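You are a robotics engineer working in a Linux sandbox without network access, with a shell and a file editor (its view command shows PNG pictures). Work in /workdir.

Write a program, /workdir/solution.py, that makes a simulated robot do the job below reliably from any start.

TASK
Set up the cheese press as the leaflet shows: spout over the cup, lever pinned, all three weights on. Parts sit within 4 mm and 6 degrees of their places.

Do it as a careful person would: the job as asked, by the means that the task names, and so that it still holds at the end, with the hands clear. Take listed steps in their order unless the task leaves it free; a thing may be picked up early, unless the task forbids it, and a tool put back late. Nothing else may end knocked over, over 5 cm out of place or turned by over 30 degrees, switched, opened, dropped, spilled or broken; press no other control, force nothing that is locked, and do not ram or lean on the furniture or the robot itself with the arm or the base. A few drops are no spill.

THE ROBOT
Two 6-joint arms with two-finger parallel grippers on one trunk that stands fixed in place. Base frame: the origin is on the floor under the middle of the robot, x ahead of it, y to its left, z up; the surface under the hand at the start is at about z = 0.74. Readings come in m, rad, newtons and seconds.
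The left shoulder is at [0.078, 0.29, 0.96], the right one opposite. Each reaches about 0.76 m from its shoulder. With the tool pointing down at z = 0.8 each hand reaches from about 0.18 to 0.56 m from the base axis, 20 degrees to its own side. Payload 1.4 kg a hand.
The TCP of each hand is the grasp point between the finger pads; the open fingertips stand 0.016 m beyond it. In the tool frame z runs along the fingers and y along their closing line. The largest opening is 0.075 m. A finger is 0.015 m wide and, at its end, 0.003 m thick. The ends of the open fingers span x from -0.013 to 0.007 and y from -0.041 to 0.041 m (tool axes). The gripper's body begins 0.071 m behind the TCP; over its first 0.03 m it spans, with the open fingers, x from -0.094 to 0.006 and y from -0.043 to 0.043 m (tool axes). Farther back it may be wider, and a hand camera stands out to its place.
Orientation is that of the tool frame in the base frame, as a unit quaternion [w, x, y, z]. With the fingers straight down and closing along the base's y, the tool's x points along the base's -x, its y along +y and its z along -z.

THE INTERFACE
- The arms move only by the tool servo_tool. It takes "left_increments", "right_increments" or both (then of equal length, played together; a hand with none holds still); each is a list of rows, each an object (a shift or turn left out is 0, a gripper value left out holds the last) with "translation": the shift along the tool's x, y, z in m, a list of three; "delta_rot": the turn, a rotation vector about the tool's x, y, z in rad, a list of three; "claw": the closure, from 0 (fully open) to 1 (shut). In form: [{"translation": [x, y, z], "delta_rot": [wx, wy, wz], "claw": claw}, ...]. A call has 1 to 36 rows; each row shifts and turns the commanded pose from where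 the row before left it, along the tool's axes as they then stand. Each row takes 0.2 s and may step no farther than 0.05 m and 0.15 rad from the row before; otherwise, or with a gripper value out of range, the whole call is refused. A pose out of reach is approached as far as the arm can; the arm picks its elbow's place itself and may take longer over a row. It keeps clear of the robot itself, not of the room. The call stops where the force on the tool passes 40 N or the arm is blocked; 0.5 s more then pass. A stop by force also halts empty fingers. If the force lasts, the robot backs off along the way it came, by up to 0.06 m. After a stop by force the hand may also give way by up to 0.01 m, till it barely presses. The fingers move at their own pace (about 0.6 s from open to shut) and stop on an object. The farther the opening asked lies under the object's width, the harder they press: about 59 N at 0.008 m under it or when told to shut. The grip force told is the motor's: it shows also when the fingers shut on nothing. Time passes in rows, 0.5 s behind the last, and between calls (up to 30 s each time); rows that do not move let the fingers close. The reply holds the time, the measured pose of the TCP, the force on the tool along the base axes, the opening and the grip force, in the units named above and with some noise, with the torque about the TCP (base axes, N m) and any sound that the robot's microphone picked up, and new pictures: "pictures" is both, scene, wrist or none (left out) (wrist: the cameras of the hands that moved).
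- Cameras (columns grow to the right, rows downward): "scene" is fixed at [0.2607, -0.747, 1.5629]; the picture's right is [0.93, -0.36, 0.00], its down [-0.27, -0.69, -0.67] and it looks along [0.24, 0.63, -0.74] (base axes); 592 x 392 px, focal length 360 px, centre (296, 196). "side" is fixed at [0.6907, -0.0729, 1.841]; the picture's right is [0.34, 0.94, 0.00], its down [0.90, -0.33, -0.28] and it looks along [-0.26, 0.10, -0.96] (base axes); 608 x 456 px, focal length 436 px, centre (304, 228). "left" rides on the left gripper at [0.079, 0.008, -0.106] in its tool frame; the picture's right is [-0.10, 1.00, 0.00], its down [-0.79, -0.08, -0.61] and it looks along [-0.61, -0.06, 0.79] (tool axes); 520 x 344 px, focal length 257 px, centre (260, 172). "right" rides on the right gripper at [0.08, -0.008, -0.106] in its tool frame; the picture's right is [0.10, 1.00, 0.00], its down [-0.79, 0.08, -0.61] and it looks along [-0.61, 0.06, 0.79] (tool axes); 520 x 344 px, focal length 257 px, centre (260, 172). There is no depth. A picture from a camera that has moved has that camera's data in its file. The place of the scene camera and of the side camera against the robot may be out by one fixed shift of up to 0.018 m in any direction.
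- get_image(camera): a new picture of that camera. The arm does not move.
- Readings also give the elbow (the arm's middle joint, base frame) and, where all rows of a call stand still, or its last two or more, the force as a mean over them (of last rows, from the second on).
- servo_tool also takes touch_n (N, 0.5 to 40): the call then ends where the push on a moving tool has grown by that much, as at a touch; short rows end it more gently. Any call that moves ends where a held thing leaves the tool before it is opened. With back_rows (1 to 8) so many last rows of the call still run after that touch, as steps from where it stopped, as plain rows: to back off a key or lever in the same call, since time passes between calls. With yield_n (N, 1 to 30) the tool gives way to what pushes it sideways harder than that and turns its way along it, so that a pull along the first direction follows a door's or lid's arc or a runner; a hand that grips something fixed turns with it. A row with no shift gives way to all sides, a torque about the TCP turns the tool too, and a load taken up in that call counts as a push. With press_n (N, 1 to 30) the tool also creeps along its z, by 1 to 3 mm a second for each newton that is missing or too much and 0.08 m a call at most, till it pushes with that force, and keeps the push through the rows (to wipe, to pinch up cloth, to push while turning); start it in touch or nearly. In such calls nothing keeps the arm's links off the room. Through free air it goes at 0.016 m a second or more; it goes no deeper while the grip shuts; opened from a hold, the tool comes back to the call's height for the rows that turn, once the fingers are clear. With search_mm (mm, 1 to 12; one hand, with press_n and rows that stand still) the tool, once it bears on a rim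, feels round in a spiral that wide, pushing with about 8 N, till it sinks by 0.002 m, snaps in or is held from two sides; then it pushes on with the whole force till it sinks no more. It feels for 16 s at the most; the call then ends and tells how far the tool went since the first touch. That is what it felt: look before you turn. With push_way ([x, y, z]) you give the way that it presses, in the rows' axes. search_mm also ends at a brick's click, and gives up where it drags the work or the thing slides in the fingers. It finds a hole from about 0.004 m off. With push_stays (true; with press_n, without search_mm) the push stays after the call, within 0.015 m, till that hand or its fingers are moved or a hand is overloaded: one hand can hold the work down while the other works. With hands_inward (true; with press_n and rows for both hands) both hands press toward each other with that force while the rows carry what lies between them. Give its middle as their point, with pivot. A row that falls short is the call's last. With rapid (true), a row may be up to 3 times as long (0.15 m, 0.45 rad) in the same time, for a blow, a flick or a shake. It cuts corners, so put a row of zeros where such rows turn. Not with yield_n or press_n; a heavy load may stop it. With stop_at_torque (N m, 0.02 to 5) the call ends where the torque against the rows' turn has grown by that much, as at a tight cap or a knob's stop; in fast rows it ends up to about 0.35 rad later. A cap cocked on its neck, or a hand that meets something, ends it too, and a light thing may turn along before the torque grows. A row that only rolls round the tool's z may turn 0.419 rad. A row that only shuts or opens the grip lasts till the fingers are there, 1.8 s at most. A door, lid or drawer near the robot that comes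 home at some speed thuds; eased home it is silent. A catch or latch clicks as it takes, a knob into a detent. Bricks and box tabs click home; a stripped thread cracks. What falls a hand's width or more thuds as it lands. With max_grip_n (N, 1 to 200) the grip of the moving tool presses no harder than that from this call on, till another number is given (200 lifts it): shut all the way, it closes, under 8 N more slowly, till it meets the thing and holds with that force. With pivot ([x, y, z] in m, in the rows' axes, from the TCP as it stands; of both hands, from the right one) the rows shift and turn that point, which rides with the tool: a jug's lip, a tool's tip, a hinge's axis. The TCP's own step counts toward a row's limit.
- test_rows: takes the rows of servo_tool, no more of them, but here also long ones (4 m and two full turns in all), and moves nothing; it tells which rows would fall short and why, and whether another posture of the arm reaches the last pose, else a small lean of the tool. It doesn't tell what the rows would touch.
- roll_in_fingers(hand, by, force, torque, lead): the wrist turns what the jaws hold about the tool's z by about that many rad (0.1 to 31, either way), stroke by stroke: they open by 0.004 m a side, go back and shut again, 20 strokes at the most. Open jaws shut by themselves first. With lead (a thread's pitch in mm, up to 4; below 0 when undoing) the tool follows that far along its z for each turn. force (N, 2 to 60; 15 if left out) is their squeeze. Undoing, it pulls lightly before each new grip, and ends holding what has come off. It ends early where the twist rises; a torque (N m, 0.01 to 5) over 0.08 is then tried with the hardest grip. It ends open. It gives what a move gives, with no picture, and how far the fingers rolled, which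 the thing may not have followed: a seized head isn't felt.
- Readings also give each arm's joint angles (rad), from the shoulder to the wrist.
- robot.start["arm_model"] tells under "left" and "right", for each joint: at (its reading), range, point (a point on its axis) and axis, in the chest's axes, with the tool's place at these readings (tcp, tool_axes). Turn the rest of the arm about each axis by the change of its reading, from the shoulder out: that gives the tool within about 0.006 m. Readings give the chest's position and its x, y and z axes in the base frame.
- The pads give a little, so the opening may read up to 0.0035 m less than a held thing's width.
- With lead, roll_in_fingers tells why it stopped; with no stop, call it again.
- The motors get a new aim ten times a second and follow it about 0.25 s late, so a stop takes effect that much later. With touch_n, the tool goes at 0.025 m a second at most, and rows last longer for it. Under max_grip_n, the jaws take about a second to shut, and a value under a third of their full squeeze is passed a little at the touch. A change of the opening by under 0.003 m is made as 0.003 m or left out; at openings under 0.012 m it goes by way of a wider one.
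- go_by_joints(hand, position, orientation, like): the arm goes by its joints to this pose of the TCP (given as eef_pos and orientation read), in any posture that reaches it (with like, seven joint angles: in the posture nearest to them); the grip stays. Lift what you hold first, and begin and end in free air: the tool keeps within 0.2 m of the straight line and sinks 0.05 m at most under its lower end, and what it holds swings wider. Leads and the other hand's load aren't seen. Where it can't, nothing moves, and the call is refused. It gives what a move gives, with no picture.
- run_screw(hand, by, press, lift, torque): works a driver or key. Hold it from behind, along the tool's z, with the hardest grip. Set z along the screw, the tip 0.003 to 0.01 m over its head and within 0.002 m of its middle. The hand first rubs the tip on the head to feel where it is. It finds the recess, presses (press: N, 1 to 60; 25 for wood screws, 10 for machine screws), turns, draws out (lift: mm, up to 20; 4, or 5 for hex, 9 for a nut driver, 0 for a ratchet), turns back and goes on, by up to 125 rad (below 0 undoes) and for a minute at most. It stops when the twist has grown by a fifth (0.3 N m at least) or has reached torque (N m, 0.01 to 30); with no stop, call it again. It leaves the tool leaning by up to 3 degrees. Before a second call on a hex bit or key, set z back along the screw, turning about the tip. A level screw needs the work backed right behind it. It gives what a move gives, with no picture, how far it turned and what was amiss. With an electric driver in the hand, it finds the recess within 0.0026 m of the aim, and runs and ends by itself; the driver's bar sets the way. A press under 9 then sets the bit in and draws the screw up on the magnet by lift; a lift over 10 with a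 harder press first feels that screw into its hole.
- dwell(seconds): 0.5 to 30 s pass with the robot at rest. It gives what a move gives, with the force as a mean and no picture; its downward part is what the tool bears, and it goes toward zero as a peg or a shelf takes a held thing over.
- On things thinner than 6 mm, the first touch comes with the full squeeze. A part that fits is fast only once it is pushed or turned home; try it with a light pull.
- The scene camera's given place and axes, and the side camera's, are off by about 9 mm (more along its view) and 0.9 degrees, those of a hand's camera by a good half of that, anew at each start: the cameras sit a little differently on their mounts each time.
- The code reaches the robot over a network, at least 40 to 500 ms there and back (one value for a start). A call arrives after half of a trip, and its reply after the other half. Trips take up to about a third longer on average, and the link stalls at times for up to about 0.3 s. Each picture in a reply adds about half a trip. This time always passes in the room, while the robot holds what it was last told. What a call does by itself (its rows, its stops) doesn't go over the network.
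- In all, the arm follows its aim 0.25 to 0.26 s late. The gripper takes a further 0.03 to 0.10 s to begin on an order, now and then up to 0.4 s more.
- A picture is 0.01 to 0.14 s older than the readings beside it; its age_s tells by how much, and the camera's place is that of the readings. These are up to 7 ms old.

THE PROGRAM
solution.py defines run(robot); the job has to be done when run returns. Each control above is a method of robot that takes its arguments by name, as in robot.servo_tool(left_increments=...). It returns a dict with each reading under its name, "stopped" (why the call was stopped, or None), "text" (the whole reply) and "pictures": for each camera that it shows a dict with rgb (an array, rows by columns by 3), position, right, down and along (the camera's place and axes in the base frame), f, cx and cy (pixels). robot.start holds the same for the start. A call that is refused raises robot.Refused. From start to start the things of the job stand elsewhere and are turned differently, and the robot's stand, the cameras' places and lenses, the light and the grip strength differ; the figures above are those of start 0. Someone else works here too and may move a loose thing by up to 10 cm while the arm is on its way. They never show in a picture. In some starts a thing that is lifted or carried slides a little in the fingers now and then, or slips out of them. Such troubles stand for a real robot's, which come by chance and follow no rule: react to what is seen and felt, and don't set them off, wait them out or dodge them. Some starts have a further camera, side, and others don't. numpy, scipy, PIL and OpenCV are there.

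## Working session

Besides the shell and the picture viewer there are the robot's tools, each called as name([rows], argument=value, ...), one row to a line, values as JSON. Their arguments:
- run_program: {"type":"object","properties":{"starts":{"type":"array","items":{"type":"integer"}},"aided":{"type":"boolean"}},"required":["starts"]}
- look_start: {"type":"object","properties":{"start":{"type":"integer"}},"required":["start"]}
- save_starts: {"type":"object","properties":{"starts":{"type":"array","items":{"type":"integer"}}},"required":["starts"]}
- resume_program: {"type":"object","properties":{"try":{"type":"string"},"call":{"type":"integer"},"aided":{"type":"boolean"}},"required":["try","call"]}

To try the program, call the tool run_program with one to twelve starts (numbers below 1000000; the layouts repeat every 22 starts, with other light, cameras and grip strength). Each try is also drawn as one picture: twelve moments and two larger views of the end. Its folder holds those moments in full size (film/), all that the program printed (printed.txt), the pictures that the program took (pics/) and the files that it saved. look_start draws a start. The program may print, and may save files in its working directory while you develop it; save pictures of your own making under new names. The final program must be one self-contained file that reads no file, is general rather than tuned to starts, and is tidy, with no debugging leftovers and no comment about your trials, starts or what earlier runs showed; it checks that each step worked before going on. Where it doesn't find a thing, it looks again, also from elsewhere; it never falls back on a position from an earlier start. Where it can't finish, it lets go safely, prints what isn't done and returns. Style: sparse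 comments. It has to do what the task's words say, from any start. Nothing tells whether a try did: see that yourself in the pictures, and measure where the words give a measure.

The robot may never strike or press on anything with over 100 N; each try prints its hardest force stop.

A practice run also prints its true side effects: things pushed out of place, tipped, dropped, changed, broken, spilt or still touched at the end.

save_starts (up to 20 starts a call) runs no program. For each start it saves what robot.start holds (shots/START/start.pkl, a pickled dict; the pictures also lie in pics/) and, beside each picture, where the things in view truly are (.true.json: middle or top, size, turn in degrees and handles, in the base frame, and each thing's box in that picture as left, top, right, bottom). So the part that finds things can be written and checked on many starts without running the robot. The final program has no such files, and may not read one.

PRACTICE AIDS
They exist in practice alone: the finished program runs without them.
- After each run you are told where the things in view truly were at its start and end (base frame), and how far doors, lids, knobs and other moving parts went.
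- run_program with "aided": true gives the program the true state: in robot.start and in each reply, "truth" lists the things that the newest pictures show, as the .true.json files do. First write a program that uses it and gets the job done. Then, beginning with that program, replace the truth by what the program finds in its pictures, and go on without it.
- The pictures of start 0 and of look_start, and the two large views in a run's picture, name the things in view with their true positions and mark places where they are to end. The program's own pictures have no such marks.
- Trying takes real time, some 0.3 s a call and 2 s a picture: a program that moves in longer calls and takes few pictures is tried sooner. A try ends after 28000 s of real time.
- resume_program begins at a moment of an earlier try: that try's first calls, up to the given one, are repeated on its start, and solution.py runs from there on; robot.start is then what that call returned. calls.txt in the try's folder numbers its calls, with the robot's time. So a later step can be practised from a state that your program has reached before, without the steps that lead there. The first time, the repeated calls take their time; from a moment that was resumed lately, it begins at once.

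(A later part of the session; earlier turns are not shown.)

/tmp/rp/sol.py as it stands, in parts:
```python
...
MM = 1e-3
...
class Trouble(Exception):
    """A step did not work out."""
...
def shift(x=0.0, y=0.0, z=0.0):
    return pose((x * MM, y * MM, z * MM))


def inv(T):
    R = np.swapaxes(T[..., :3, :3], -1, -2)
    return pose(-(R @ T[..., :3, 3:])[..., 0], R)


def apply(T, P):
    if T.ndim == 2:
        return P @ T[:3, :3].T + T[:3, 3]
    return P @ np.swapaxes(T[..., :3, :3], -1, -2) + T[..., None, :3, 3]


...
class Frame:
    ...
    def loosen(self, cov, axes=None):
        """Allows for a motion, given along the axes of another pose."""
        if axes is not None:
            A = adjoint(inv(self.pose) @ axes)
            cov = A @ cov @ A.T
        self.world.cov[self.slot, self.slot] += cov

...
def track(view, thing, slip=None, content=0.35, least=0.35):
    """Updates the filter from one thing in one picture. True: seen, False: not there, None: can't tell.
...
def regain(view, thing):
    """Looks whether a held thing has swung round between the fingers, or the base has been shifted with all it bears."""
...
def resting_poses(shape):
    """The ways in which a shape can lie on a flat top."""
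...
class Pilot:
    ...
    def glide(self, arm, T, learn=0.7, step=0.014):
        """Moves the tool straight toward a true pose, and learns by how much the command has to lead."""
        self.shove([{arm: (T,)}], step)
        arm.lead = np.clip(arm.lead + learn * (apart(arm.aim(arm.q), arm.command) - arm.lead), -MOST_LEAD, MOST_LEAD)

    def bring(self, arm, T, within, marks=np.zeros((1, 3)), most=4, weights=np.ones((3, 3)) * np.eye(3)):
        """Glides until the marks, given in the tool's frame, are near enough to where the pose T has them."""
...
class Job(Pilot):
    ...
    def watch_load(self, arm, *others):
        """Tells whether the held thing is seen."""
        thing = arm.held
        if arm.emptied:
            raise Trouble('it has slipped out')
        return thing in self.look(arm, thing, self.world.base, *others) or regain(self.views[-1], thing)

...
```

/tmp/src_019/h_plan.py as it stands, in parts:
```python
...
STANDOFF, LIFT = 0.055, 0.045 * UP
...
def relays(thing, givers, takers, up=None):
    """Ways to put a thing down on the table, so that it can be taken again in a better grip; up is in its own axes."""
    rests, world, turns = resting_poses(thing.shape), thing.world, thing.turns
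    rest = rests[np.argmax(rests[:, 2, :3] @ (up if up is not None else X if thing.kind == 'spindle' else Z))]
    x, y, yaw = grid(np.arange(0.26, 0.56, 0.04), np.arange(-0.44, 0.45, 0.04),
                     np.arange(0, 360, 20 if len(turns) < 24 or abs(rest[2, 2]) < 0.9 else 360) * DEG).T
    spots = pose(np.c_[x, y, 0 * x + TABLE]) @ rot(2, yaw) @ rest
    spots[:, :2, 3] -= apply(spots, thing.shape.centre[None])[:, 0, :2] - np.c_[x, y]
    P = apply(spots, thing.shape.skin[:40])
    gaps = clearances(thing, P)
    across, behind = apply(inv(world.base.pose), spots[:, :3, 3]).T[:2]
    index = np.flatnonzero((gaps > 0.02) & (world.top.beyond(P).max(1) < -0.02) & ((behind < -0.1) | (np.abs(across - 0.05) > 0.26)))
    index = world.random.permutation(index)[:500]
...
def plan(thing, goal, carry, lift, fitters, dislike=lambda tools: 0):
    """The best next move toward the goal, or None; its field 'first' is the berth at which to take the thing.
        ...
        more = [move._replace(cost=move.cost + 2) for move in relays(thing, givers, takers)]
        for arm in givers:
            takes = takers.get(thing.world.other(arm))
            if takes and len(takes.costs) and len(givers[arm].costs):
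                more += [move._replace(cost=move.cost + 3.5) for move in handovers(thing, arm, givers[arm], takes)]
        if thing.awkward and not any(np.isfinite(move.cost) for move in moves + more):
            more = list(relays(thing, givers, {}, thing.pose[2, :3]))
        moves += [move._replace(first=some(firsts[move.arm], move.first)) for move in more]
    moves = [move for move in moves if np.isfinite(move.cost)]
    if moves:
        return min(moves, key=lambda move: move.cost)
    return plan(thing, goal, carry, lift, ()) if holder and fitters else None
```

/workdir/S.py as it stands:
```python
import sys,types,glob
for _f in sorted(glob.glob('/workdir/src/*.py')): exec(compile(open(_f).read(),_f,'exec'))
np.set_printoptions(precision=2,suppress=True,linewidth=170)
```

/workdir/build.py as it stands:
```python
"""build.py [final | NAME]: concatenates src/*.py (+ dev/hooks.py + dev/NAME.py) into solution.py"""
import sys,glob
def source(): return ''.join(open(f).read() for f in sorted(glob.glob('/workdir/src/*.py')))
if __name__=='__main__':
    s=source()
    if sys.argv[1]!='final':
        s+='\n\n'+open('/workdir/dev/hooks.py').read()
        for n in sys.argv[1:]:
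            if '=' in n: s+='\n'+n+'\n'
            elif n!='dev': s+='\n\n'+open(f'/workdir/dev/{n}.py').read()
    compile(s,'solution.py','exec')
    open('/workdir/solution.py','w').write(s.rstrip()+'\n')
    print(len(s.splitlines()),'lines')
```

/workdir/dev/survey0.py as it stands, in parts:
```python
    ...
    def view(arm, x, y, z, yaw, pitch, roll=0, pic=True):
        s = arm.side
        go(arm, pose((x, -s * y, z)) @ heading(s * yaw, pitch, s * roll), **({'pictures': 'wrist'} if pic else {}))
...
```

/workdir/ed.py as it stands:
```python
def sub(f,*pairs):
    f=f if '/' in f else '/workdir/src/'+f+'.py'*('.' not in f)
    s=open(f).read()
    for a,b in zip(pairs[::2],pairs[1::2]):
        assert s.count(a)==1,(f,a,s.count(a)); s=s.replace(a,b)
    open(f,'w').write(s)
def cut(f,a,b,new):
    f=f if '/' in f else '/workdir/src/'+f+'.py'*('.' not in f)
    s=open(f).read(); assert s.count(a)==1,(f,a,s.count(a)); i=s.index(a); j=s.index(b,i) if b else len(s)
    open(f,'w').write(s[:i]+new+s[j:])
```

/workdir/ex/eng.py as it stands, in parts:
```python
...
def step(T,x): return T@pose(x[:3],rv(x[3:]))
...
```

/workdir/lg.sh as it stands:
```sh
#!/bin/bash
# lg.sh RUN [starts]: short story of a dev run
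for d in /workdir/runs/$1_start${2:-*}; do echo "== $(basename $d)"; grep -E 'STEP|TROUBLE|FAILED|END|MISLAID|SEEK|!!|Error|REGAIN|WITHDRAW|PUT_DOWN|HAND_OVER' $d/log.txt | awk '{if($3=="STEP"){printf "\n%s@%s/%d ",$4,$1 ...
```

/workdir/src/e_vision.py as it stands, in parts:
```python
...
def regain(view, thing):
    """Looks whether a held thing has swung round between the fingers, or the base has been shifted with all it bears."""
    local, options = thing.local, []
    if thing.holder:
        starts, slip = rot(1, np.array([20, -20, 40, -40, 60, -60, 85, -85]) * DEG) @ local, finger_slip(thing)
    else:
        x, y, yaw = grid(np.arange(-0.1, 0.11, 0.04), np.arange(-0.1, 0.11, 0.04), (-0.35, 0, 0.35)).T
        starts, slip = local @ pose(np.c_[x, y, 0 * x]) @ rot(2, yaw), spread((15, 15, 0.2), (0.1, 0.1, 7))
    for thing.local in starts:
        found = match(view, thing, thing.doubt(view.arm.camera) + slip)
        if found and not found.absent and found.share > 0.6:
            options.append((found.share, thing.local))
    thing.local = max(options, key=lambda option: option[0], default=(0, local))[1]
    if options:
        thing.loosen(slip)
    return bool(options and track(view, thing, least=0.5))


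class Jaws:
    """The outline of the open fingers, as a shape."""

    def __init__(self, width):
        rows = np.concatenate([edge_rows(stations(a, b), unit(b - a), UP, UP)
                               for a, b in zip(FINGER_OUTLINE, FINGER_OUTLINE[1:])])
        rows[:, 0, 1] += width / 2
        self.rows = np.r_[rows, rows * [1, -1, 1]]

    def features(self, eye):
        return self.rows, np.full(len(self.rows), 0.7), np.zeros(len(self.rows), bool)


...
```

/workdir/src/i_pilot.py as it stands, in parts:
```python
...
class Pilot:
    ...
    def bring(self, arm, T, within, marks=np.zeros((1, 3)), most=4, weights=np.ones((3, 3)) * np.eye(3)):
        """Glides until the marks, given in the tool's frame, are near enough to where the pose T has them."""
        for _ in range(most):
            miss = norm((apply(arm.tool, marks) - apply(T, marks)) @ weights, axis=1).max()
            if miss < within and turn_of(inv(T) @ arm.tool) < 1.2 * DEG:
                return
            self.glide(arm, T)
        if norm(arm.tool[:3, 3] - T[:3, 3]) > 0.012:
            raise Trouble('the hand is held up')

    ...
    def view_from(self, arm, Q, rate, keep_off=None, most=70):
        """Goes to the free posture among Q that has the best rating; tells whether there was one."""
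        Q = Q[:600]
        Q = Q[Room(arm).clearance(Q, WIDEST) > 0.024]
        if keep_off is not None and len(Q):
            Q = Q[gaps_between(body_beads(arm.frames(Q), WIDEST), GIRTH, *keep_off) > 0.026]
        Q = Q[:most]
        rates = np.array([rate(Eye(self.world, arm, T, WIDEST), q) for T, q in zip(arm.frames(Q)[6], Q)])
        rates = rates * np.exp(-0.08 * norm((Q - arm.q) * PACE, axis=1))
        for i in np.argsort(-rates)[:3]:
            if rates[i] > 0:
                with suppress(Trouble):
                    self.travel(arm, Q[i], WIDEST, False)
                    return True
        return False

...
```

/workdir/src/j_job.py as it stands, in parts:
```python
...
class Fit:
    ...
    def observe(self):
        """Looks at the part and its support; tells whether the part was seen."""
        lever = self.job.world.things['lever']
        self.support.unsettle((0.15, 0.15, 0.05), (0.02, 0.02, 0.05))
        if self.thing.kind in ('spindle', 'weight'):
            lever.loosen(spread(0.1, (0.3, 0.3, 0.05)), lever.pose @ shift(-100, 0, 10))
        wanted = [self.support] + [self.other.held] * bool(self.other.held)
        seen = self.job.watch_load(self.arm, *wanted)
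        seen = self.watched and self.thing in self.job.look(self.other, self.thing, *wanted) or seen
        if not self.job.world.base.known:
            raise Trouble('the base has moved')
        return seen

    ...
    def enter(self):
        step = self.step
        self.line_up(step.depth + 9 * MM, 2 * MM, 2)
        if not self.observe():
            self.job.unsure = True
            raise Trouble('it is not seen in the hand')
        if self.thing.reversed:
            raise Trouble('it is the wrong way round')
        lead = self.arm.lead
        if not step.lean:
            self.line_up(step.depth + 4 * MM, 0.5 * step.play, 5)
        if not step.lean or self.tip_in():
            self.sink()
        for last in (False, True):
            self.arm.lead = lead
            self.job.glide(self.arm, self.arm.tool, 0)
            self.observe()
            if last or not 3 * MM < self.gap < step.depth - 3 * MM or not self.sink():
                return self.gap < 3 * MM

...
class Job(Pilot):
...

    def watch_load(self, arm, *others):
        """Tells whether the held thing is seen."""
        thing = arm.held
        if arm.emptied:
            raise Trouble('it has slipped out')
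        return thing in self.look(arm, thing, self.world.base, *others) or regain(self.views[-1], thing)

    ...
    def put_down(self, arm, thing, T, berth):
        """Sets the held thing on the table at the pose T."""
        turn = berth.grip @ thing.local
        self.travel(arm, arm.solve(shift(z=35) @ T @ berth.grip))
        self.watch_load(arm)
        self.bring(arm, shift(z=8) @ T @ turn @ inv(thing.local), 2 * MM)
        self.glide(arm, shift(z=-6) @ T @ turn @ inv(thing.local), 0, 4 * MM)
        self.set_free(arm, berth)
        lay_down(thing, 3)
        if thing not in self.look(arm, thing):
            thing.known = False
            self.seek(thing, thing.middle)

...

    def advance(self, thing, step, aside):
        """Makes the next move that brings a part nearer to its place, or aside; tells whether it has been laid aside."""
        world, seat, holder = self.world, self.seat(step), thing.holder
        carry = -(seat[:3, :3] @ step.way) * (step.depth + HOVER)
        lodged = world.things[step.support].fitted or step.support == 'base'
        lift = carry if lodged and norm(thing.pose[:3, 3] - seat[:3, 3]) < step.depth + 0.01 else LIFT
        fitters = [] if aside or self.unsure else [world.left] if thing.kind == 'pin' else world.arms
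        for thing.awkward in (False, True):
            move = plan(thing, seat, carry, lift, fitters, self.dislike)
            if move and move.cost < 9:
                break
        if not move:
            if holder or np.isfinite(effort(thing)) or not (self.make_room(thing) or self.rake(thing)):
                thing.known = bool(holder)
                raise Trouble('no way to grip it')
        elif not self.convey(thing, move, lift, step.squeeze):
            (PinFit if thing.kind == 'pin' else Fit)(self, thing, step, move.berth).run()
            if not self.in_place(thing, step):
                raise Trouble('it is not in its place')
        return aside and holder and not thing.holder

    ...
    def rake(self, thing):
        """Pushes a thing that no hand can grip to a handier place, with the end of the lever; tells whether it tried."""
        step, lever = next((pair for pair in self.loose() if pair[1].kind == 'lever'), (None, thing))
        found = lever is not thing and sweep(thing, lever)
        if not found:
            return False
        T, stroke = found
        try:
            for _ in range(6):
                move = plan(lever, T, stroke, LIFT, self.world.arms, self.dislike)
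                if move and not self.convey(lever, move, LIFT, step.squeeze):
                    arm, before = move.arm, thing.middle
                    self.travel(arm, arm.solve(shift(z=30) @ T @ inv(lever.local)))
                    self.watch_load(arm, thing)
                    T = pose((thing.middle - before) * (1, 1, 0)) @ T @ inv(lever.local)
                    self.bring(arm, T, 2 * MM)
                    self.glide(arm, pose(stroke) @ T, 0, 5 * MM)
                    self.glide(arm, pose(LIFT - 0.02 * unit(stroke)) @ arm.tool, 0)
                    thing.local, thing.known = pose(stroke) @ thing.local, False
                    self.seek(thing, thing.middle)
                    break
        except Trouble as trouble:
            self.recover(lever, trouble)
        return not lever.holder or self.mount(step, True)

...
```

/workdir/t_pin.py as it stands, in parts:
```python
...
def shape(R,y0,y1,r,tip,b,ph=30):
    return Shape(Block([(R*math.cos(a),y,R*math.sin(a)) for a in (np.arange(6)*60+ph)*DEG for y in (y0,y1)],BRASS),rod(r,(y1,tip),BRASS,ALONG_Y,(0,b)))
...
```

```bash
cd /workdir && export OMP_NUM_THREADS=1 OPENBLAS_NUM_THREADS=1 && cat > /tmp/e1.py <<'EOF'
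from ed import *
cut('e_vision', "    thing.local = max(options, key=lambda option: option[0], default=(0, local))[1]", "\n\nclass Jaws:",
'''    cov = view.world.cov.copy()
    if options:
        thing.local = max(options, key=lambda option: option[0])[1]
        thing.loosen(slip)
        if track(view, thing, least=0.6):
            return True
    thing.local, view.world.cov = local, cov
    return False
''')
sub('j_job', '''        seen = self.job.watch_load(self.arm, *wanted)
''', '''        seen = self.job.watch_load(self.arm, *wanted, free=self.gap > self.step.depth)
''',
'''    def watch_load(self, arm, *others):
        """Tells whether the held thing is seen."""''', '''    def watch_load(self, arm, *others, free=True):
        """Tells whether the held thing is seen; if it hangs free, it may have swung round."""''',
"or regain(self.views[-1], thing)", "or free and regain(self.views[-1], thing)",
'''        self.bring(arm, shift(z=8) @ T @ turn @ inv(thing.local), 2 * MM)
        self.glide(arm, shift(z=-6) @ T @ turn @ inv(thing.local), 0, 4 * MM)
''', '''        with suppress(Trouble):
            self.bring(arm, shift(z=8) @ T @ turn @ inv(thing.local), 2 * MM)
            self.glide(arm, shift(z=-6) @ T @ turn @ inv(thing.local), 0, 4 * MM)
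''',
'''        for thing.awkward in (False, True):
            move = plan(thing, seat, carry, lift, fitters, self.dislike)
            if move and move.cost < 9:
                break
        if not move:
''', '''        move = self.choose(thing, seat, carry, lift, fitters) or holder and self.choose(thing, seat, carry, lift, [])
        if not move:
''',
'''    def advance(self, thing, step, aside):''', '''    def choose(self, thing, goal, carry, lift, fitters):
        """Plans the next move, with more grips to choose from if the usual ones won't do."""
        for thing.awkward in (False, True):
            move = plan(thing, goal, carry, lift, fitters, self.dislike)
            if move and move.cost < 9:
                break
        return move

    def advance(self, thing, step, aside):''',
"move = plan(lever, T, stroke, LIFT, self.world.arms, self.dislike)", "move = self.choose(lever, T, stroke, LIFT, self.world.arms)")
sub('h_plan', '''    moves = [move for move in moves if np.isfinite(move.cost)]
    if moves:
        return min(moves, key=lambda move: move.cost)
    return plan(thing, goal, carry, lift, ()) if holder and fitters else None
''', '''    return min((move for move in moves if np.isfinite(move.cost)), key=lambda move: move.cost, default=None)
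''',
'''    rests, world, turns = resting_poses(thing.shape), thing.world, thing.turns
''', '''    rests, world, turns = resting_poses(thing.shape), thing.world, thing.turns
    rests = rests[apply(rests, thing.shape.probes)[..., 2].max(1) < 0.2]
''')
sub('i_pilot', '''        for _ in range(most):
            miss =''', '''        lead = arm.lead
        for _ in range(most):
            miss =''',
'''            raise Trouble('the hand is held up')''', '''            arm.lead = lead
            self.glide(arm, arm.tool, 0)
            raise Trouble('the hand is held up')''')
EOF
python /tmp/e1.py; grep -n "if thing.awkward and not any" -A3 src/h_plan.py; cat t_plan.py | head -40; cat /tmp/mock_all.txt | tail -n +8
```

```text
264:        if thing.awkward and not any(np.isfinite(move.cost) for move in moves + more):
265-            more = list(relays(thing, givers, {}, thing.pose[2, :3]))
266-        moves += [move._replace(first=some(firsts[move.arm], move.first)) for move in more]
267-    return min((move for move in moves if np.isfinite(move.cost)), key=lambda move: move.cost, default=None)
from dv import *
import tl,sys,os
ALL=os.environ.get('ALL')
def world_of(s):
    w=World(tl.start(s));tp=true_poses(tl.truth(s))
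    for k,(T,tilt) in tp.items():
        if tilt and k=='post': c=apply(T,SHAPES[k].middle); T=pose(c)@rot(2,math.pi)@rot(1,92*DEG)@pose(-SHAPES[k].middle)
        elif tilt:
            rests=resting_poses(SHAPES[k]);r=rests[np.argmin(np.abs(rests[:,2,2]))];c=apply(T,SHAPES[k].middle)
            T=pose((c[0],c[1],TABLE))@rot(2,np.arctan2(T[1,2],T[0,2])-np.arctan2(r[1,2],r[0,2]))@r;T[:2,3]-=apply(T,SHAPES[k].middle)[:2]-c[:2]
        if k in w.things: w.things[k].reset(T,spread(.5,.1));w.things[k].known=True
    b=w.base.pose;l=w.things['leaflet'];l.reset(pose((b[0,3]+.245,b[1,3],TABLE))@rot(2,-HALF),spread(1,1));l.known=True
    r=w.things['rack']; r.reset(pose((1.5,0,TABLE)),spread(1,1)); r.known=True
    class Tp:
        def beyond(s,P): return np.maximum(np.abs(P[...,1])-.62,.2-P[...,0])
    w.top=Tp()
    for a in w.arms: a.q=a.home;a.refresh()
    return w
def desc(arm,T):
    q=arm.solve(T);return '%s%.0f'%(arm.name[0].upper(),np.arccos(-T[2,2])/DEG)
if __name__=='__main__':
  for s in map(int,sys.argv[1:]):
    w=world_of(s);j=Job.__new__(Job);j.world=w;out=[f'L{s} base {w.base.pose[:2,3]}']
    for st in STEPS:
        t=w.things[st.name];t0=time.time();txt='';bad=False
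        if not t.known: out.append(st.name+' unknown');t.known=True;t.reset(j.seat(st),spread(.1,.1));continue
        for k in range(6):
            seat=j.seat(st);carry=-(seat[:3,:3]@st.way)*(st.depth+HOVER)
            try: m=plan(t,seat,carry,.045*UP,[w.left] if t.kind=="pin" else w.arms)
            except Trouble as e: txt+=' FAIL';bad=True;break
            a=m.arm
            def put(a,T,wd): a.q=a.solve(T);a.width=wd;a.refresh();a.q=a.solve(T);a.refresh()
            if not t.holder:
                txt+=' %s(%.1f)'%(desc(a,t.pose@m.first.grip),m.cost);put(a,t.pose@m.first.grip,m.first.width);t.reset(inv(m.first.held),spread(.1,.1),a);a.held=t;txt+='~'*int(turn_of(inv(m.first.held)@m.first.grip)/.2)
            elif m.kind=='relay':
                txt+=' RELAY';t.reset(m.at@m.berth.grip@t.local,spread(.1,.1));a.held=None
            elif m.kind=='handover':
                txt+=' HAND';b=w.other(a);put(b,m.at@m.second.grip,m.second.width);t.reset(inv(m.second.grip),spread(.1,.1),b);a.held=None;b.held=t
            else:
                txt+='>%s(%.1f)'%(desc(a,seat@m.berth.grip),m.cost);break
```

```bash
cd /workdir && export OMP_NUM_THREADS=1 OPENBLAS_NUM_THREADS=1 && pkill -f t_mock.py; cat /tmp/mock_all.txt | tail -n +8; (python t_mock.py 15 16 18 20 > /tmp/m1.txt 2>&1 &); python t_drop.py 5 3 bar lever mold pan post 2>&1 | cut -c1-230; cat /tmp/m1.txt
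```

```text
L7 725s cpu 34 left [] | 
ok   bar L12 at 0.27 -0.11 up [-1.  0.  0.] yaw 164 cpu 2 take bar r 0
ok   bar L2 at 0.28 0.51 up [1. 0. 0.] yaw 82 cpu 5 take bar l 0 | take bar r 18
ok   bar L15 at 0.44 0.47 up [0. 1. 0.] yaw -90 cpu 4 take bar l 0 | take bar r 22
ok   lever L17 at 0.29 0.06 up [0. 0. 1.] yaw 0 cpu 6 take lev l 0 | down lev l 13 | take lev r 39
ok   lever L6 at 0.60 -0.26 up [0. 0. 1.] yaw 0 cpu 3 take lev r 0 | take lev l 24
ok   lever L2 at 0.27 0.44 up [-1.  0.  0.] yaw 34 cpu 2 take lev l 0
ok   mold L19 at 0.42 0.42 up [ 0.5 -0.9  0. ] yaw -81 cpu 2 take mol l 0
FAIL mold L3 at 0.52 0.44 up [-0.  0. -1.] yaw 38 cpu 31 take lev r 0 | down lev r 13 | take lev l 32 | SEEK mold | ASIDE lever | down lev l 65 | TROUBLE mold: no way to grip it @advance
ok   mold L11 at 0.61 -0.32 up [ 0.8 -0.6  0. ] yaw 67 cpu 5 take mol r 0 | take mol l 23
ok   pan L9 at 0.37 -0.05 up [ 0.2 -1.   0. ] yaw 127 cpu 1 take pan r 0
ok   pan L15 at 0.34 -0.17 up [0. 1. 0.] yaw -78 cpu 3 take pan r 0 | down pan r 13 | take pan l 38
ok   pan L9 at 0.60 -0.47 up [-0.  0. -1.] yaw -137 cpu 5 take pan r 0 | take pan l 18
ok   post L7 at 0.42 0.54 up [ 0. -1.  0.] yaw 29 cpu 2 take pos l 0
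ok   post L15 at 0.28 -0.48 up [-0.  0. -1.] yaw 99 cpu 5 take pos r 0 | take pos l 20
ok   post L5 at 0.33 0.19 up [-0.  0. -1.] yaw 100 cpu 5 take pos l 0 | take pos r 17
L15 764s cpu 31 left [] | ASIDE spindle
L16 763s cpu 31 left [] | 
```

```bash
cd /workdir && grep -h END runs/019_*/log.txt; free -m; cat /tmp/m1.txt; python build.py dev LIMIT=1900; cp -r src /tmp/src_020
```

```text
 516  870.3 END cpu 97 mem 309
1017 1805.0 END cpu 126 mem 323
 541 1074.4 END cpu 99 mem 305
 498  871.4 END cpu 89 mem 312
 517  893.6 END cpu 87 mem 296
 208  503.6 END cpu 82 mem 371
 695 1151.5 END cpu 115 mem 301
 485 1031.1 END cpu 77 mem 290
 552 1039.1 END cpu 95 mem 301
 724 1297.5 END cpu 136 mem 366
               total        used        free      shared  buff/cache   available
Mem:            3984         447        3272          13         507        3536
Swap:              0           0           0
L15 764s cpu 31 left [] | ASIDE spindle
L16 763s cpu 31 left [] | 
2766 lines
```

run_program(starts=[176,177,178,179,180,181,182,183,184,185])

```text
start 176: the program ran to its end; ended at 893 s after 493 calls; force stops 0; side effects: none; picture: runs/020_start176/film.png
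truly, at the start (base frame, m): cheese press base middle [0.456, 0.08, 0.844], turned -93.0 degrees; whey cup middle [0.269, 0.141, 0.757], turned 34.0 degrees; drip pan middle [0.362, 0.351, 0.75], turned -96.0 degrees; curd mold middle [0.565, 0.394, 0.77], turned -19.0 degrees; follower middle [0.263, -0.025, 0.757], turned -35.0 degrees; guide post middle [0.659, -0.431, 0.831], turned -35.0 degrees; cross bar middle [0.355, -0.249, 0.749], turned -84.0 degrees; plunger middle [0.581, -0.417, 0.78], turned 13.0 degrees; press lever middle [0.431, -0.242, 0.75], turned -86.0 degrees; pivot pin middle [0.259, 0.057, 0.749], turned -86.0 degrees; weight spindle middle [0.568, -0.108, 0.78], turned 150.0 degrees; iron weight middle [0.252, -0.152, 0.748], turned -16.0 degrees; iron weight middle [0.267, -0.25, 0.748], turned -92.0 degrees; iron weight middle [0.281, -0.43, 0.748], turned -65.0 degrees
truly, at the end (base frame, m): cheese press base middle [0.456, 0.08, 0.844], turned -93.0 degrees; whey cup middle [0.375, 0.084, 0.763], turned 95.0 degrees; drip pan middle [0.468, 0.078, 0.798], turned -93.0 degrees; curd mold middle [0.489, 0.077, 0.822], turned -57.0 degrees; follower middle [0.489, 0.078, 0.847], turned 2.0 degrees; guide post middle [0.483, -0.012, 0.857], turned 87.0 degrees; cross bar middle [0.488, 0.077, 0.889], turned -93.0 degrees; plunger middle [0.488, 0.078, 0.903], turned 87.0 degrees; press lever middle [0.485, 0.022, 0.925], turned -93.0 degrees; pivot pin middle [0.484, 0.168, 0.928], turned -93.0 degrees; weight spindle middle [0.477, -0.124, 0.954], turned 112.0 degrees; iron weight middle [0.477, -0.123, 0.958], turned -85.0 degrees; iron weight middle [0.478, -0.123, 0.942], turned -142.0 degrees; iron weight middle [0.477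, -0.123, 0.973], turned 59.0 degrees
The press is set up.

start 177: the program ran to its end; ended at 931 s after 492 calls; force stops 0; side effects: none; picture: runs/020_start177/film.png
truly, at the start (base frame, m): cheese press base middle [0.533, 0.123, 0.844], turned -86.0 degrees; whey cup middle [0.333, 0.263, 0.757], turned -60.0 degrees; drip pan middle [0.362, 0.412, 0.75], turned 162.0 degrees; curd mold middle [0.515, 0.338, 0.77], turned 10.0 degrees; follower middle [0.319, 0.055, 0.757], turned 102.0 degrees; guide post middle [0.662, -0.091, 0.831], turned -5.0 degrees; cross bar middle [0.413, -0.184, 0.749], turned -90.0 degrees; plunger middle [0.308, -0.302, 0.78], turned -169.0 degrees; press lever middle [0.491, -0.217, 0.75], turned -86.0 degrees; pivot pin middle [0.531, 0.437, 0.749], turned -59.0 degrees; weight spindle middle [0.392, -0.374, 0.78], turned 156.0 degrees; iron weight middle [0.313, -0.216, 0.748], turned 26.0 degrees; iron weight middle [0.68, -0.241, 0.748], turned 10.0 degrees; iron weight middle [0.305, -0.417, 0.748], turned 84.0 degrees
truly, at the end (base frame, m): cheese press base middle [0.533, 0.123, 0.844], turned -86.0 degrees; whey cup middle [0.45, 0.118, 0.763], turned -47.0 degrees; drip pan middle [0.543, 0.123, 0.798], turned -86.0 degrees; curd mold middle [0.565, 0.124, 0.822], turned -11.0 degrees; follower middle [0.567, 0.125, 0.847], turned 138.0 degrees; guide post middle [0.571, 0.035, 0.857], turned 94.0 degrees; cross bar middle [0.564, 0.126, 0.889], turned -86.0 degrees; plunger middle [0.564, 0.126, 0.903], turned -86.0 degrees; press lever middle [0.569, 0.07, 0.925], turned -86.0 degrees; pivot pin middle [0.549, 0.214, 0.928], turned -86.0 degrees; weight spindle middle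 [0.58, -0.075, 0.954], turned 144.0 degrees; iron weight middle [0.581, -0.075, 0.942], turned 114.0 degrees; iron weight middle [0.581, -0.075, 0.973], turned -17.0 degrees; iron weight middle [0.58, -0.075, 0.958], turned 40.0 degrees
The press is set up.

start 178: the program ran to its end; ended at 838 s after 498 calls; force stops 0; side effects: none; picture: runs/020_start178/film.png
truly, at the start (base frame, m): cheese press base middle [0.574, 0.016, 0.844], turned -91.0 degrees; whey cup middle [0.708, 0.315, 0.757], turned 113.0 degrees; drip pan middle [0.413, 0.308, 0.75], turned -80.0 degrees; curd mold middle [0.568, 0.238, 0.77], turned 179.0 degrees; follower middle [0.382, -0.109, 0.757], turned 16.0 degrees; guide post middle [0.626, -0.17, 0.831], turned -78.0 degrees; cross bar middle [0.467, -0.324, 0.749], turned 99.0 degrees; plunger middle [0.743, -0.345, 0.78], turned 108.0 degrees; press lever middle [0.558, -0.309, 0.75], turned -88.0 degrees; pivot pin middle [0.373, 0.146, 0.749], turned -159.0 degrees; weight spindle middle [0.618, -0.247, 0.79], turned -13.0 degrees; iron weight middle [0.365, -0.274, 0.748], turned -40.0 degrees; iron weight middle [0.497, -0.54, 0.748], turned 95.0 degrees; iron weight middle [0.375, -0.536, 0.748], turned 99.0 degrees
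truly, at the end (base frame, m): cheese press base middle [0.574, 0.016, 0.844], turned -91.0 degrees; whey cup middle [0.494, 0.016, 0.763], turned 103.0 degrees; drip pan middle [0.585, 0.016, 0.798], turned -91.0 degrees; curd mold middle [0.607, 0.016, 0.822], turned 155.0 degrees; follower middle [0.607, 0.017, 0.847], turned 48.0 degrees; guide post middle [0.604, -0.074, 0.857], turned -90.0 degrees; cross bar middle [0.605, 0.016, 0.889], turned -91.0 degrees; plunger middle [0.605, 0.016, 0.903], turned 89.0 degrees; press lever middle [0.604, -0.039, 0.925], turned -91.0 degrees; pivot pin middle [0.597, 0.106, 0.928], turned -90.0 degrees; weight spindle middle [0.603, -0.184, 0.954], turned -34.0 degrees; iron weight middle [0.603, -0.185, 0.958], turned 19.0 degrees; iron weight middle [0.604, -0.184, 0.942], turned 148.0 degrees; iron weight middle [0.604, -0.184, 0.973], turned 166.0 degrees
The press is set up.

start 179: the program ran to its end; ended at 847 s after 478 calls; force stops 0; side effects: none; picture: runs/020_start179/film.png
truly, at the start (base frame, m): cheese press base middle [0.494, 0.16, 0.844], turned -90.0 degrees; whey cup middle [0.305, 0.264, 0.757], turned -96.0 degrees; drip pan middle [0.42, 0.449, 0.75], turned 159.0 degrees; curd mold middle [0.593, 0.442, 0.77], turned -89.0 degrees; follower middle [0.305, 0.013, 0.757], turned 44.0 degrees; guide post middle [0.656, 0.059, 0.831], turned -109.0 degrees; cross bar middle [0.41, -0.253, 0.749], turned 104.0 degrees; plunger middle [0.59, -0.032, 0.78], turned -86.0 degrees; press lever middle [0.49, -0.182, 0.75], turned -90.0 degrees; pivot pin middle [0.397, 0.225, 0.749], turned -107.0 degrees; weight spindle middle [0.688, -0.246, 0.78], turned -78.0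 degrees; iron weight middle [0.307, 0.182, 0.748], turned 96.0 degrees; iron weight middle [0.29, -0.349, 0.748], turned 84.0 degrees; iron weight middle [0.558, -0.364, 0.748], turned 70.0 degrees
truly, at the end (base frame, m): cheese press base middle [0.493, 0.16, 0.844], turned -90.0 degrees; whey cup middle [0.41, 0.159, 0.763], turned -151.0 degrees; drip pan middle [0.506, 0.159, 0.798], turned -90.0 degrees; curd mold middle [0.526, 0.16, 0.822], turned -127.0 degrees; follower middle [0.525, 0.16, 0.847], turned 100.0 degrees; guide post middle [0.525, 0.07, 0.857], turned -90.0 degrees; cross bar middle [0.525, 0.16, 0.889], turned 90.0 degrees; plunger middle [0.525, 0.161, 0.903], turned -90.0 degrees; press lever middle [0.525, 0.104, 0.925], turned -90.0 degrees; pivot pin middle [0.516, 0.25, 0.928], turned -90.0 degrees; weight spindle middle [0.526, -0.042, 0.954], turned -53.0 degrees; iron weight middle [0.526, -0.041, 0.958], turned 143.0 degrees; iron weight middle [0.525, -0.041, 0.942], turned 72.0 degrees; iron weight middle [0.526, -0.041, 0.973], turned 102.0 degrees
The press is set up.

start 180: the program ran to its end; ended at 1188 s after 604 calls; force stops 0; side effects: none; picture: runs/020_start180/film.png
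truly, at the start (base frame, m): cheese press base middle [0.494, 0.06, 0.844], turned -90.0 degrees; whey cup middle [0.317, 0.127, 0.757], turned 168.0 degrees; drip pan middle [0.32, 0.298, 0.75], turned 2.0 degrees; curd mold middle [0.463, 0.286, 0.77], turned 108.0 degrees; follower middle [0.335, -0.007, 0.757], turned -105.0 degrees; guide post middle [0.682, 0.037, 0.831], turned -74.0 degrees; cross bar middle [0.434, -0.289, 0.749], turned 89.0 degrees; plunger middle [0.633, -0.421, 0.78], turned -51.0 degrees; press lever middle [0.52, -0.277, 0.75], turned -90.0 degrees; pivot pin middle [0.45, 0.448, 0.749], turned 54.0 degrees; weight spindle middle [0.681, -0.331, 0.754], turned -84.0 degrees; iron weight middle [0.327, -0.165, 0.748], turned -131.0 degrees; iron weight middle [0.343, -0.272, 0.748], turned 136.0 degrees; iron weight middle [0.329, -0.489, 0.748], turned 66.0 degrees
truly, at the end (base frame, m): cheese press base middle [0.493, 0.061, 0.844], turned -91.0 degrees; whey cup middle [0.412, 0.062, 0.763], turned 86.0 degrees; drip pan middle [0.505, 0.072, 0.798], turned -124.0 degrees; curd mold middle [0.522, 0.061, 0.822], turned 56.0 degrees; follower middle [0.522, 0.062, 0.847], turned -119.0 degrees; guide post middle [0.523, -0.03, 0.857], turned 89.0 degrees; cross bar middle [0.524, 0.06, 0.889], turned 89.0 degrees; plunger middle [0.524, 0.061, 0.903], turned -91.0 degrees; press lever middle [0.523, 0.004, 0.925], turned -91.0 degrees; pivot pin middle [0.516, 0.15, 0.928], turned -91.0 degrees; weight spindle middle [0.522, -0.142, 0.954], turned -104.0 degrees; iron weight middle [0.521, -0.142, 0.958], turned -114.0 degrees; iron weight middle [0.521, -0.143, 0.973], turned -151.0 degrees; iron weight middle [0.522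, -0.142, 0.942], turned -165.0 degrees
The press is set up.

start 181: the program ran to its end; ended at 911 s after 546 calls; force stops 0; side effects: none; picture: runs/020_start181/film.png
truly, at the start (base frame, m): cheese press base middle [0.46, -0.02, 0.844], turned -93.0 degrees; whey cup middle [0.289, 0.08, 0.757], turned -78.0 degrees; drip pan middle [0.35, 0.277, 0.75], turned -154.0 degrees; curd mold middle [0.577, 0.266, 0.77], turned -70.0 degrees; follower middle [0.274, -0.135, 0.757], turned 103.0 degrees; guide post middle [0.519, -0.533, 0.831], turned -108.0 degrees; cross bar middle [0.377, -0.379, 0.749], turned -96.0 degrees; plunger middle [0.614, 0.034, 0.78], turned 167.0 degrees; press lever middle [0.453, -0.362, 0.75], turned -85.0 degrees; pivot pin middle [0.221, 0.094, 0.749], turned 2.0 degrees; weight spindle middle [0.601, -0.228, 0.78], turned 77.0 degrees; iron weight middle [0.261, -0.305, 0.748], turned -103.0 degrees; iron weight middle [0.303, -0.557, 0.748], turned 45.0 degrees; iron weight middle [0.28, -0.419, 0.748], turned 113.0 degrees
truly, at the end (base frame, m): cheese press base middle [0.459, -0.021, 0.844], turned -94.0 degrees; whey cup middle [0.376, -0.016, 0.763], turned -23.0 degrees; drip pan middle [0.471, -0.021, 0.798], turned -94.0 degrees; curd mold middle [0.491, -0.022, 0.822], turned -117.0 degrees; follower middle [0.492, -0.023, 0.847], turned 166.0 degrees; guide post middle [0.484, -0.113, 0.857], turned -94.0 degrees; cross bar middle [0.49, -0.023, 0.889], turned 86.0 degrees; plunger middle [0.49, -0.022, 0.903], turned -94.0 degrees; press lever middle [0.487, -0.078, 0.925], turned -94.0 degrees; pivot pin middle [0.486, 0.067, 0.928], turned -94.0 degrees; weight spindle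 middle [0.478, -0.224, 0.954], turned 23.0 degrees; iron weight middle [0.478, -0.224, 0.958], turned 9.0 degrees; iron weight middle [0.478, -0.224, 0.973], turned 65.0 degrees; iron weight middle [0.478, -0.224, 0.942], turned -94.0 degrees
The press is set up.

start 182: the program ran to its end; ended at 1059 s after 593 calls; force stops 0; side effects: none; picture: runs/020_start182/film.png
truly, at the start (base frame, m): cheese press base middle [0.542, 0.053, 0.844], turned -89.0 degrees; whey cup middle [0.373, 0.258, 0.757], turned 64.0 degrees; drip pan middle [0.484, 0.474, 0.75], turned 96.0 degrees; curd mold middle [0.663, 0.382, 0.77], turned 55.0 degrees; follower middle [0.356, -0.038, 0.757], turned -24.0 degrees; guide post middle [0.71, 0.014, 0.831], turned 11.0 degrees; cross bar middle [0.477, -0.297, 0.749], turned -90.0 degrees; plunger middle [0.619, -0.376, 0.78], turned -120.0 degrees; press lever middle [0.567, -0.353, 0.75], turned -92.0 degrees; pivot pin middle [0.344, 0.109, 0.749], turned 102.0 degrees; weight spindle middle [0.666, -0.451, 0.78], turned -160.0 degrees; iron weight middle [0.536, -0.129, 0.748], turned 178.0 degrees; iron weight middle [0.381, -0.142, 0.748], turned 52.0 degrees; iron weight middle [0.39, -0.457, 0.748], turned 47.0 degrees
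truly, at the end (base frame, m): cheese press base middle [0.542, 0.053, 0.844], turned -89.0 degrees; whey cup middle [0.461, 0.054, 0.763], turned 19.0 degrees; drip pan middle [0.553, 0.055, 0.798], turned -89.0 degrees; curd mold middle [0.572, 0.055, 0.822], turned 19.0 degrees; follower middle [0.573, 0.056, 0.847], turned -1.0 degrees; guide post middle [0.575, -0.036, 0.857], turned 91.0 degrees; cross bar middle [0.574, 0.054, 0.889], turned 91.0 degrees; plunger middle [0.573, 0.054, 0.903], turned -89.0 degrees; press lever middle [0.574, -0.001, 0.925], turned -89.0 degrees; pivot pin middle [0.563, 0.144, 0.928], turned -89.0 degrees; weight spindle middle [0.576, -0.147, 0.954], turned -133.0 degrees; iron weight middle [0.577, -0.146, 0.958], turned 149.0 degrees; iron weight middle [0.576, -0.147, 0.942], turned 112.0 degrees; iron weight middle [0.577, -0.148, 0.973], turned 115.0 degrees
The press is set up.

start 183: the program ran to its end; ended at 1152 s after 529 calls; force stops 0; side effects: none; picture: runs/020_start183/film.png
truly, at the start (base frame, m): cheese press base middle [0.515, 0.125, 0.844], turned -90.0 degrees; whey cup middle [0.35, 0.233, 0.757], turned -83.0 degrees; drip pan middle [0.403, 0.428, 0.75], turned 136.0 degrees; curd mold middle [0.618, 0.423, 0.77], turned -24.0 degrees; follower middle [0.337, 0.01, 0.757], turned -70.0 degrees; guide post middle [0.681, -0.35, 0.831], turned -131.0 degrees; cross bar middle [0.415, -0.23, 0.749], turned -90.0 degrees; plunger middle [0.511, -0.07, 0.78], turned 85.0 degrees; press lever middle [0.518, -0.302, 0.75], turned 89.0 degrees; pivot pin middle [0.334, 0.121, 0.749], turned -95.0 degrees; weight spindle middle [0.68, -0.275, 0.754], turned 72.0 degrees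; iron weight middle [0.34, -0.112, 0.748], turned -102.0 degrees; iron weight middle [0.346, -0.444, 0.748], turned 168.0 degrees; iron weight middle [0.315, -0.299, 0.748], turned -31.0 degrees
truly, at the end (base frame, m): cheese press base middle [0.515, 0.125, 0.844], turned -90.0 degrees; whey cup middle [0.433, 0.127, 0.763], turned -67.0 degrees; drip pan middle [0.526, 0.125, 0.798], turned -91.0 degrees; curd mold middle [0.546, 0.124, 0.822], turned -66.0 degrees; follower middle [0.547, 0.124, 0.847], turned -33.0 degrees; guide post middle [0.546, 0.035, 0.857], turned -90.0 degrees; cross bar middle [0.546, 0.126, 0.889], turned -90.0 degrees; plunger middle [0.546, 0.126, 0.903], turned 90.0 degrees; press lever middle [0.546, 0.069, 0.925], turned -90.0 degrees; pivot pin middle [0.538, 0.214, 0.928], turned -90.0 degrees; weight spindle middle [0.546, -0.077, 0.953], turned 148.0 degrees; iron weight middle [0.547, -0.077, 0.942], turned -140.0 degrees; iron weight middle [0.545, -0.077, 0.973], turned -176.0 degrees; iron weight middle [0.547, -0.078, 0.958], turned 51.0 degrees
The press is set up.

start 184: the program ran to its end; ended at 886 s after 535 calls; force stops 0; side effects: none; picture: runs/020_start184/film.png
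truly, at the start (base frame, m): cheese press base middle [0.468, 0.126, 0.844], turned -89.0 degrees; whey cup middle [0.233, 0.223, 0.757], turned -107.0 degrees; drip pan middle [0.299, 0.423, 0.75], turned 52.0 degrees; curd mold middle [0.68, 0.322, 0.77], turned 38.0 degrees; follower middle [0.243, 0.026, 0.757], turned -77.0 degrees; guide post middle [0.441, -0.378, 0.831], turned 158.0 degrees; cross bar middle [0.323, -0.221, 0.749], turned -94.0 degrees; plunger middle [0.566, -0.19, 0.78], turned 168.0 degrees; press lever middle [0.392, -0.214, 0.75], turned -91.0 degrees; pivot pin middle [0.534, 0.356, 0.749], turned -161.0 degrees; weight spindle middle [0.57, -0.12, 0.78], turned -116.0 degrees; iron weight middle [0.23, -0.174, 0.748], turned -80.0 degrees; iron weight middle [0.211, -0.305, 0.748], turned 179.0 degrees; iron weight middle [0.303, -0.46, 0.748], turned -142.0 degrees
truly, at the end (base frame, m): cheese press base middle [0.468, 0.126, 0.844], turned -89.0 degrees; whey cup middle [0.388, 0.124, 0.763], turned 133.0 degrees; drip pan middle [0.477, 0.126, 0.798], turned -89.0 degrees; curd mold middle [0.498, 0.126, 0.822], turned 26.0 degrees; follower middle [0.497, 0.127, 0.847], turned -29.0 degrees; guide post middle [0.501, 0.037, 0.857], turned -88.0 degrees; cross bar middle [0.499, 0.127, 0.889], turned -89.0 degrees; plunger middle [0.499, 0.128, 0.903], turned 91.0 degrees; press lever middle [0.501, 0.073, 0.925], turned -88.0 degrees; pivot pin middle [0.488, 0.217, 0.928], turned -88.0 degrees; weight spindle middle [0.505, -0.073, 0.954], turned -177.0 degrees; iron weight middle [0.506, -0.072, 0.958], turned 30.0 degrees; iron weight middle [0.506, -0.073, 0.973], turned -11.0 degrees; iron weight middle [0.506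, -0.072, 0.942], turned -126.0 degrees
The press is set up.

start 185: the program ran to its end; ended at 999 s after 576 calls; force stops 0; side effects: none; picture: runs/020_start185/film.png
truly, at the start (base frame, m): cheese press base middle [0.483, 0.096, 0.844], turned -79.0 degrees; whey cup middle [0.261, 0.123, 0.757], turned 152.0 degrees; drip pan middle [0.373, 0.443, 0.75], turned -143.0 degrees; curd mold middle [0.72, 0.334, 0.77], turned 22.0 degrees; follower middle [0.257, -0.061, 0.757], turned 24.0 degrees; guide post middle [0.362, -0.112, 0.831], turned 77.0 degrees; cross bar middle [0.367, -0.269, 0.749], turned -91.0 degrees; plunger middle [0.268, -0.15, 0.78], turned 171.0 degrees; press lever middle [0.44, -0.265, 0.75], turned -91.0 degrees; pivot pin middle [0.523, 0.331, 0.749], turned 4.0 degrees; weight spindle middle [0.625, -0.216, 0.754], turned -42.0 degrees; iron weight middle [0.506, -0.124, 0.748], turned -160.0 degrees; iron weight middle [0.289, -0.228, 0.748], turned 57.0 degrees; iron weight middle [0.364, -0.458, 0.748], turned 165.0 degrees
truly, at the end (base frame, m): cheese press base middle [0.483, 0.096, 0.844], turned -79.0 degrees; whey cup middle [0.402, 0.081, 0.763], turned 78.0 degrees; drip pan middle [0.494, 0.098, 0.798], turned -79.0 degrees; curd mold middle [0.515, 0.102, 0.822], turned -5.0 degrees; follower middle [0.516, 0.102, 0.847], turned 73.0 degrees; guide post middle [0.531, 0.014, 0.857], turned 101.0 degrees; cross bar middle [0.513, 0.102, 0.889], turned -79.0 degrees; plunger middle [0.513, 0.102, 0.903], turned -79.0 degrees; press lever middle [0.524, 0.047, 0.925], turned -79.0 degrees; pivot pin middle [0.487, 0.188, 0.928], turned -78.0 degrees; weight spindle middle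 [0.553, -0.096, 0.954], turned -139.0 degrees; iron weight middle [0.553, -0.096, 0.958], turned -116.0 degrees; iron weight middle [0.553, -0.096, 0.942], turned 27.0 degrees; iron weight middle [0.552, -0.097, 0.973], turned -89.0 degrees
The press is set up.
```

```bash
cd /workdir && ls runs/020_start180 | head -30 && W=700 ./lg.sh 020
```

```text
calls.txt
ck_122_269.90.pkl
ck_153_314.80.pkl
ck_226_474.80.pkl
ck_281_577.50.pkl
ck_312_637.00.pkl
ck_364_729.50.pkl
ck_44_114.00.pkl
ck_457_886.80.pkl
ck_508_994.90.pkl
ck_542_1059.00.pkl
ck_570_1104.10.pkl
ck_69_183.00.pkl
ck_95_228.30.pkl
film
film.png
log.pkl
log.txt
pics
printed.txt
solution.py
== 020_start176

cup@43/106 
pan@65/164 
mold@88/200 
follower@115/242 
post@139/277 
bar@170/333 
plunger@208/393 
lever@236/444 
pin@268/493 |277 PUT_DOWN pin right|300 PUT_DOWN pin left
spindle@368/656 
weight@401/714 
weight@430/768 
weight@457/810 
inspect@483/855 |493 END cpu 92 mem 295

== 020_start177

cup@43/112 
pan@65/163 |69 MISLAID pan|70 TROUBLE pan: it has moved|70 SEEK pan
mold@97/219 
follower@124/258 
post@150/297 
bar@184/358 |194 HAND_OVER bar left
plunger@229/443 
lever@258/501 |267 HAND_OVER lever right
pin@302/582 
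spindle@366/687 
weight@399/751 
weight@432/816 
weight@458/860 
inspect@485/899 |492 END cpu 83 mem 307

== 020_start178

cup@43/98 
pan@71/159 
mold@101/198 
follower@125/230 
post@153/267 
bar@184/316 |196 HAND_OVER bar right
plunger@239/409 
lever@274/469 |284 HAND_OVER lever right
pin@318/544 
spindle@378/630 |381 TROUBLE spindle: it has moved
weight@409/687 
weight@439/736 
weight@466/775 
inspect@491/811 |498 END cpu 84 mem 307

== 020_start179

cup@43/112 
pan@72/177 
mold@99/222 
follower@127/264 
post@151/299 
bar@184/349 
plunger@222/412 
lever@249/462 |258 HAND_OVER lever right
pin@294/540 
spindle@356/627 
weight@388/681 
weight@418/732 
weight@446/780 
inspect@471/822 |478 END cpu 81 mem 308

== 020_start180

cup@44/114 
pan@69/183 
mold@95/228 
follower@122/269 
post@153/314 |164 REGAIN post False|168 TROUBLE post: the hand is held up|171 REGAIN post False|175 TROUBLE post: the hand is held up|178 REGAIN post False|182 TROUBLE post: the hand is held up|183 PUT_DOWN post right|185 REGAIN post False|194 SEEK post
bar@226/474 |236 PUT_DOWN bar right
plunger@281/577 
lever@312/637 |321 PUT_DOWN lever right
pin@364/729 |376 PUT_DOWN pin left
spindle@457/886 |468 PUT_DOWN spindle right|489 !! servo_tool {'stopped': 'stopped in row 18 (left hand): the arm was|489 TROUBLE spindle: stopped in row 18 (left hand): the arm was blocked; 
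weight@508/994 
weight@542/1059 
weight@570/1104 
inspect@594/1142 |604 END cpu 112 mem 317

== 020_start181

cup@43/103 
pan@66/152 
mold@95/198 
follower@122/241 
post@150/277 
bar@182/330 
plunger@220/393 
lever@249/444 
pin@278/492 |280 !! servo_tool {'left hand out of reach, approached as far as the arm |280 TROUBLE pin: out of reach|288 PUT_DOWN pin left|350 !! servo_tool {'left hand out of reach, approached as far as the arm |350 WITHDRAW pin gap -1.0|359 TROUBLE pin: out of reach
spindle@421/694 
weight@451/745 
weight@484/799 
weight@511/842 
inspect@539/884 |546 END cpu 84 mem 311

== 020_start182

weight@43/97 |53 PUT_DOWN weight 2 right
cup@61/148 |84 WITHDRAW cup gap 3.9
pan@103/208 |127 WITHDRAW pan gap 6.1
mold@147/281 
follower@179/334 
post@208/373 
bar@242/433 |253 !! servo_tool {'stopped': 'stopped in row 7 (right hand): the held th|253 TROUBLE bar: stopped in row 7 (right hand): the held thing left the t|253 SEEK bar|263 HAND_OVER bar right
plunger@304/546 
lever@337/607 |347 HAND_OVER lever right
pin@387/693 |397 PUT_DOWN pin right
spindle@471/841 
weight@505/900 
weight@532/949 
weight@561/994 
inspect@586/1033 |593 END cpu 88 mem 305

== 020_start183

cup@43/114 
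pan@66/177 
mold@93/231 
follower@119/281 
post@143/324 
bar@174/389 |186 HAND_OVER bar left
plunger@223/494 
lever@254/560 |264 HAND_OVER lever right
pin@298/657 |308 PUT_DOWN pin left
spindle@384/827 |397 PUT_DOWN spindle right
weight@434/938 
weight@466/1006 
weight@493/1059 
inspect@519/1110 |529 END cpu 87 mem 306

== 020_start184

cup@43/104 |63 WITHDRAW cup gap 3.1|91 TROUBLE cup: it is not in its place
pan@123/241 
mold@153/281 
follower@181/317 
post@206/349 
bar@238/399 
plunger@275/458 
lever@302/505 
pin@333/549 |336 MISLAID pin|336 TROUBLE pin: it has moved|336 SEEK pin
spindle@399/652 
weight@432/704 
weight@460/750 |470 PUT_DOWN weight 2 left
weight@504/829 
inspect@531/870 |535 END cpu 93 mem 298

== 020_start185

cup@43/99 
pan@67/157 
mold@95/201 
follower@126/247 |137 !! servo_tool {'stopped': 'stopped in row 7 (left hand): the held thi|137 TROUBLE follower: stopped in row 7 (left hand): the held thing left t|137 SEEK follower
post@168/317 
bar@202/374 |212 PUT_DOWN bar left
plunger@257/468 |258 TROUBLE plunger: no free way|258 TROUBLE plunger: no free way
lever@285/521 |294 PUT_DOWN lever right
pin@334/601 |344 PUT_DOWN pin left|356 MISLAID pin|356 TROUBLE pin: it has moved|356 SEEK pin
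spindle@430/750 |440 PUT_DOWN spindle right
weight@479/836 
weight@513/890 
weight@542/933 
inspect@569/975 |576 END cpu 103 mem 309
```

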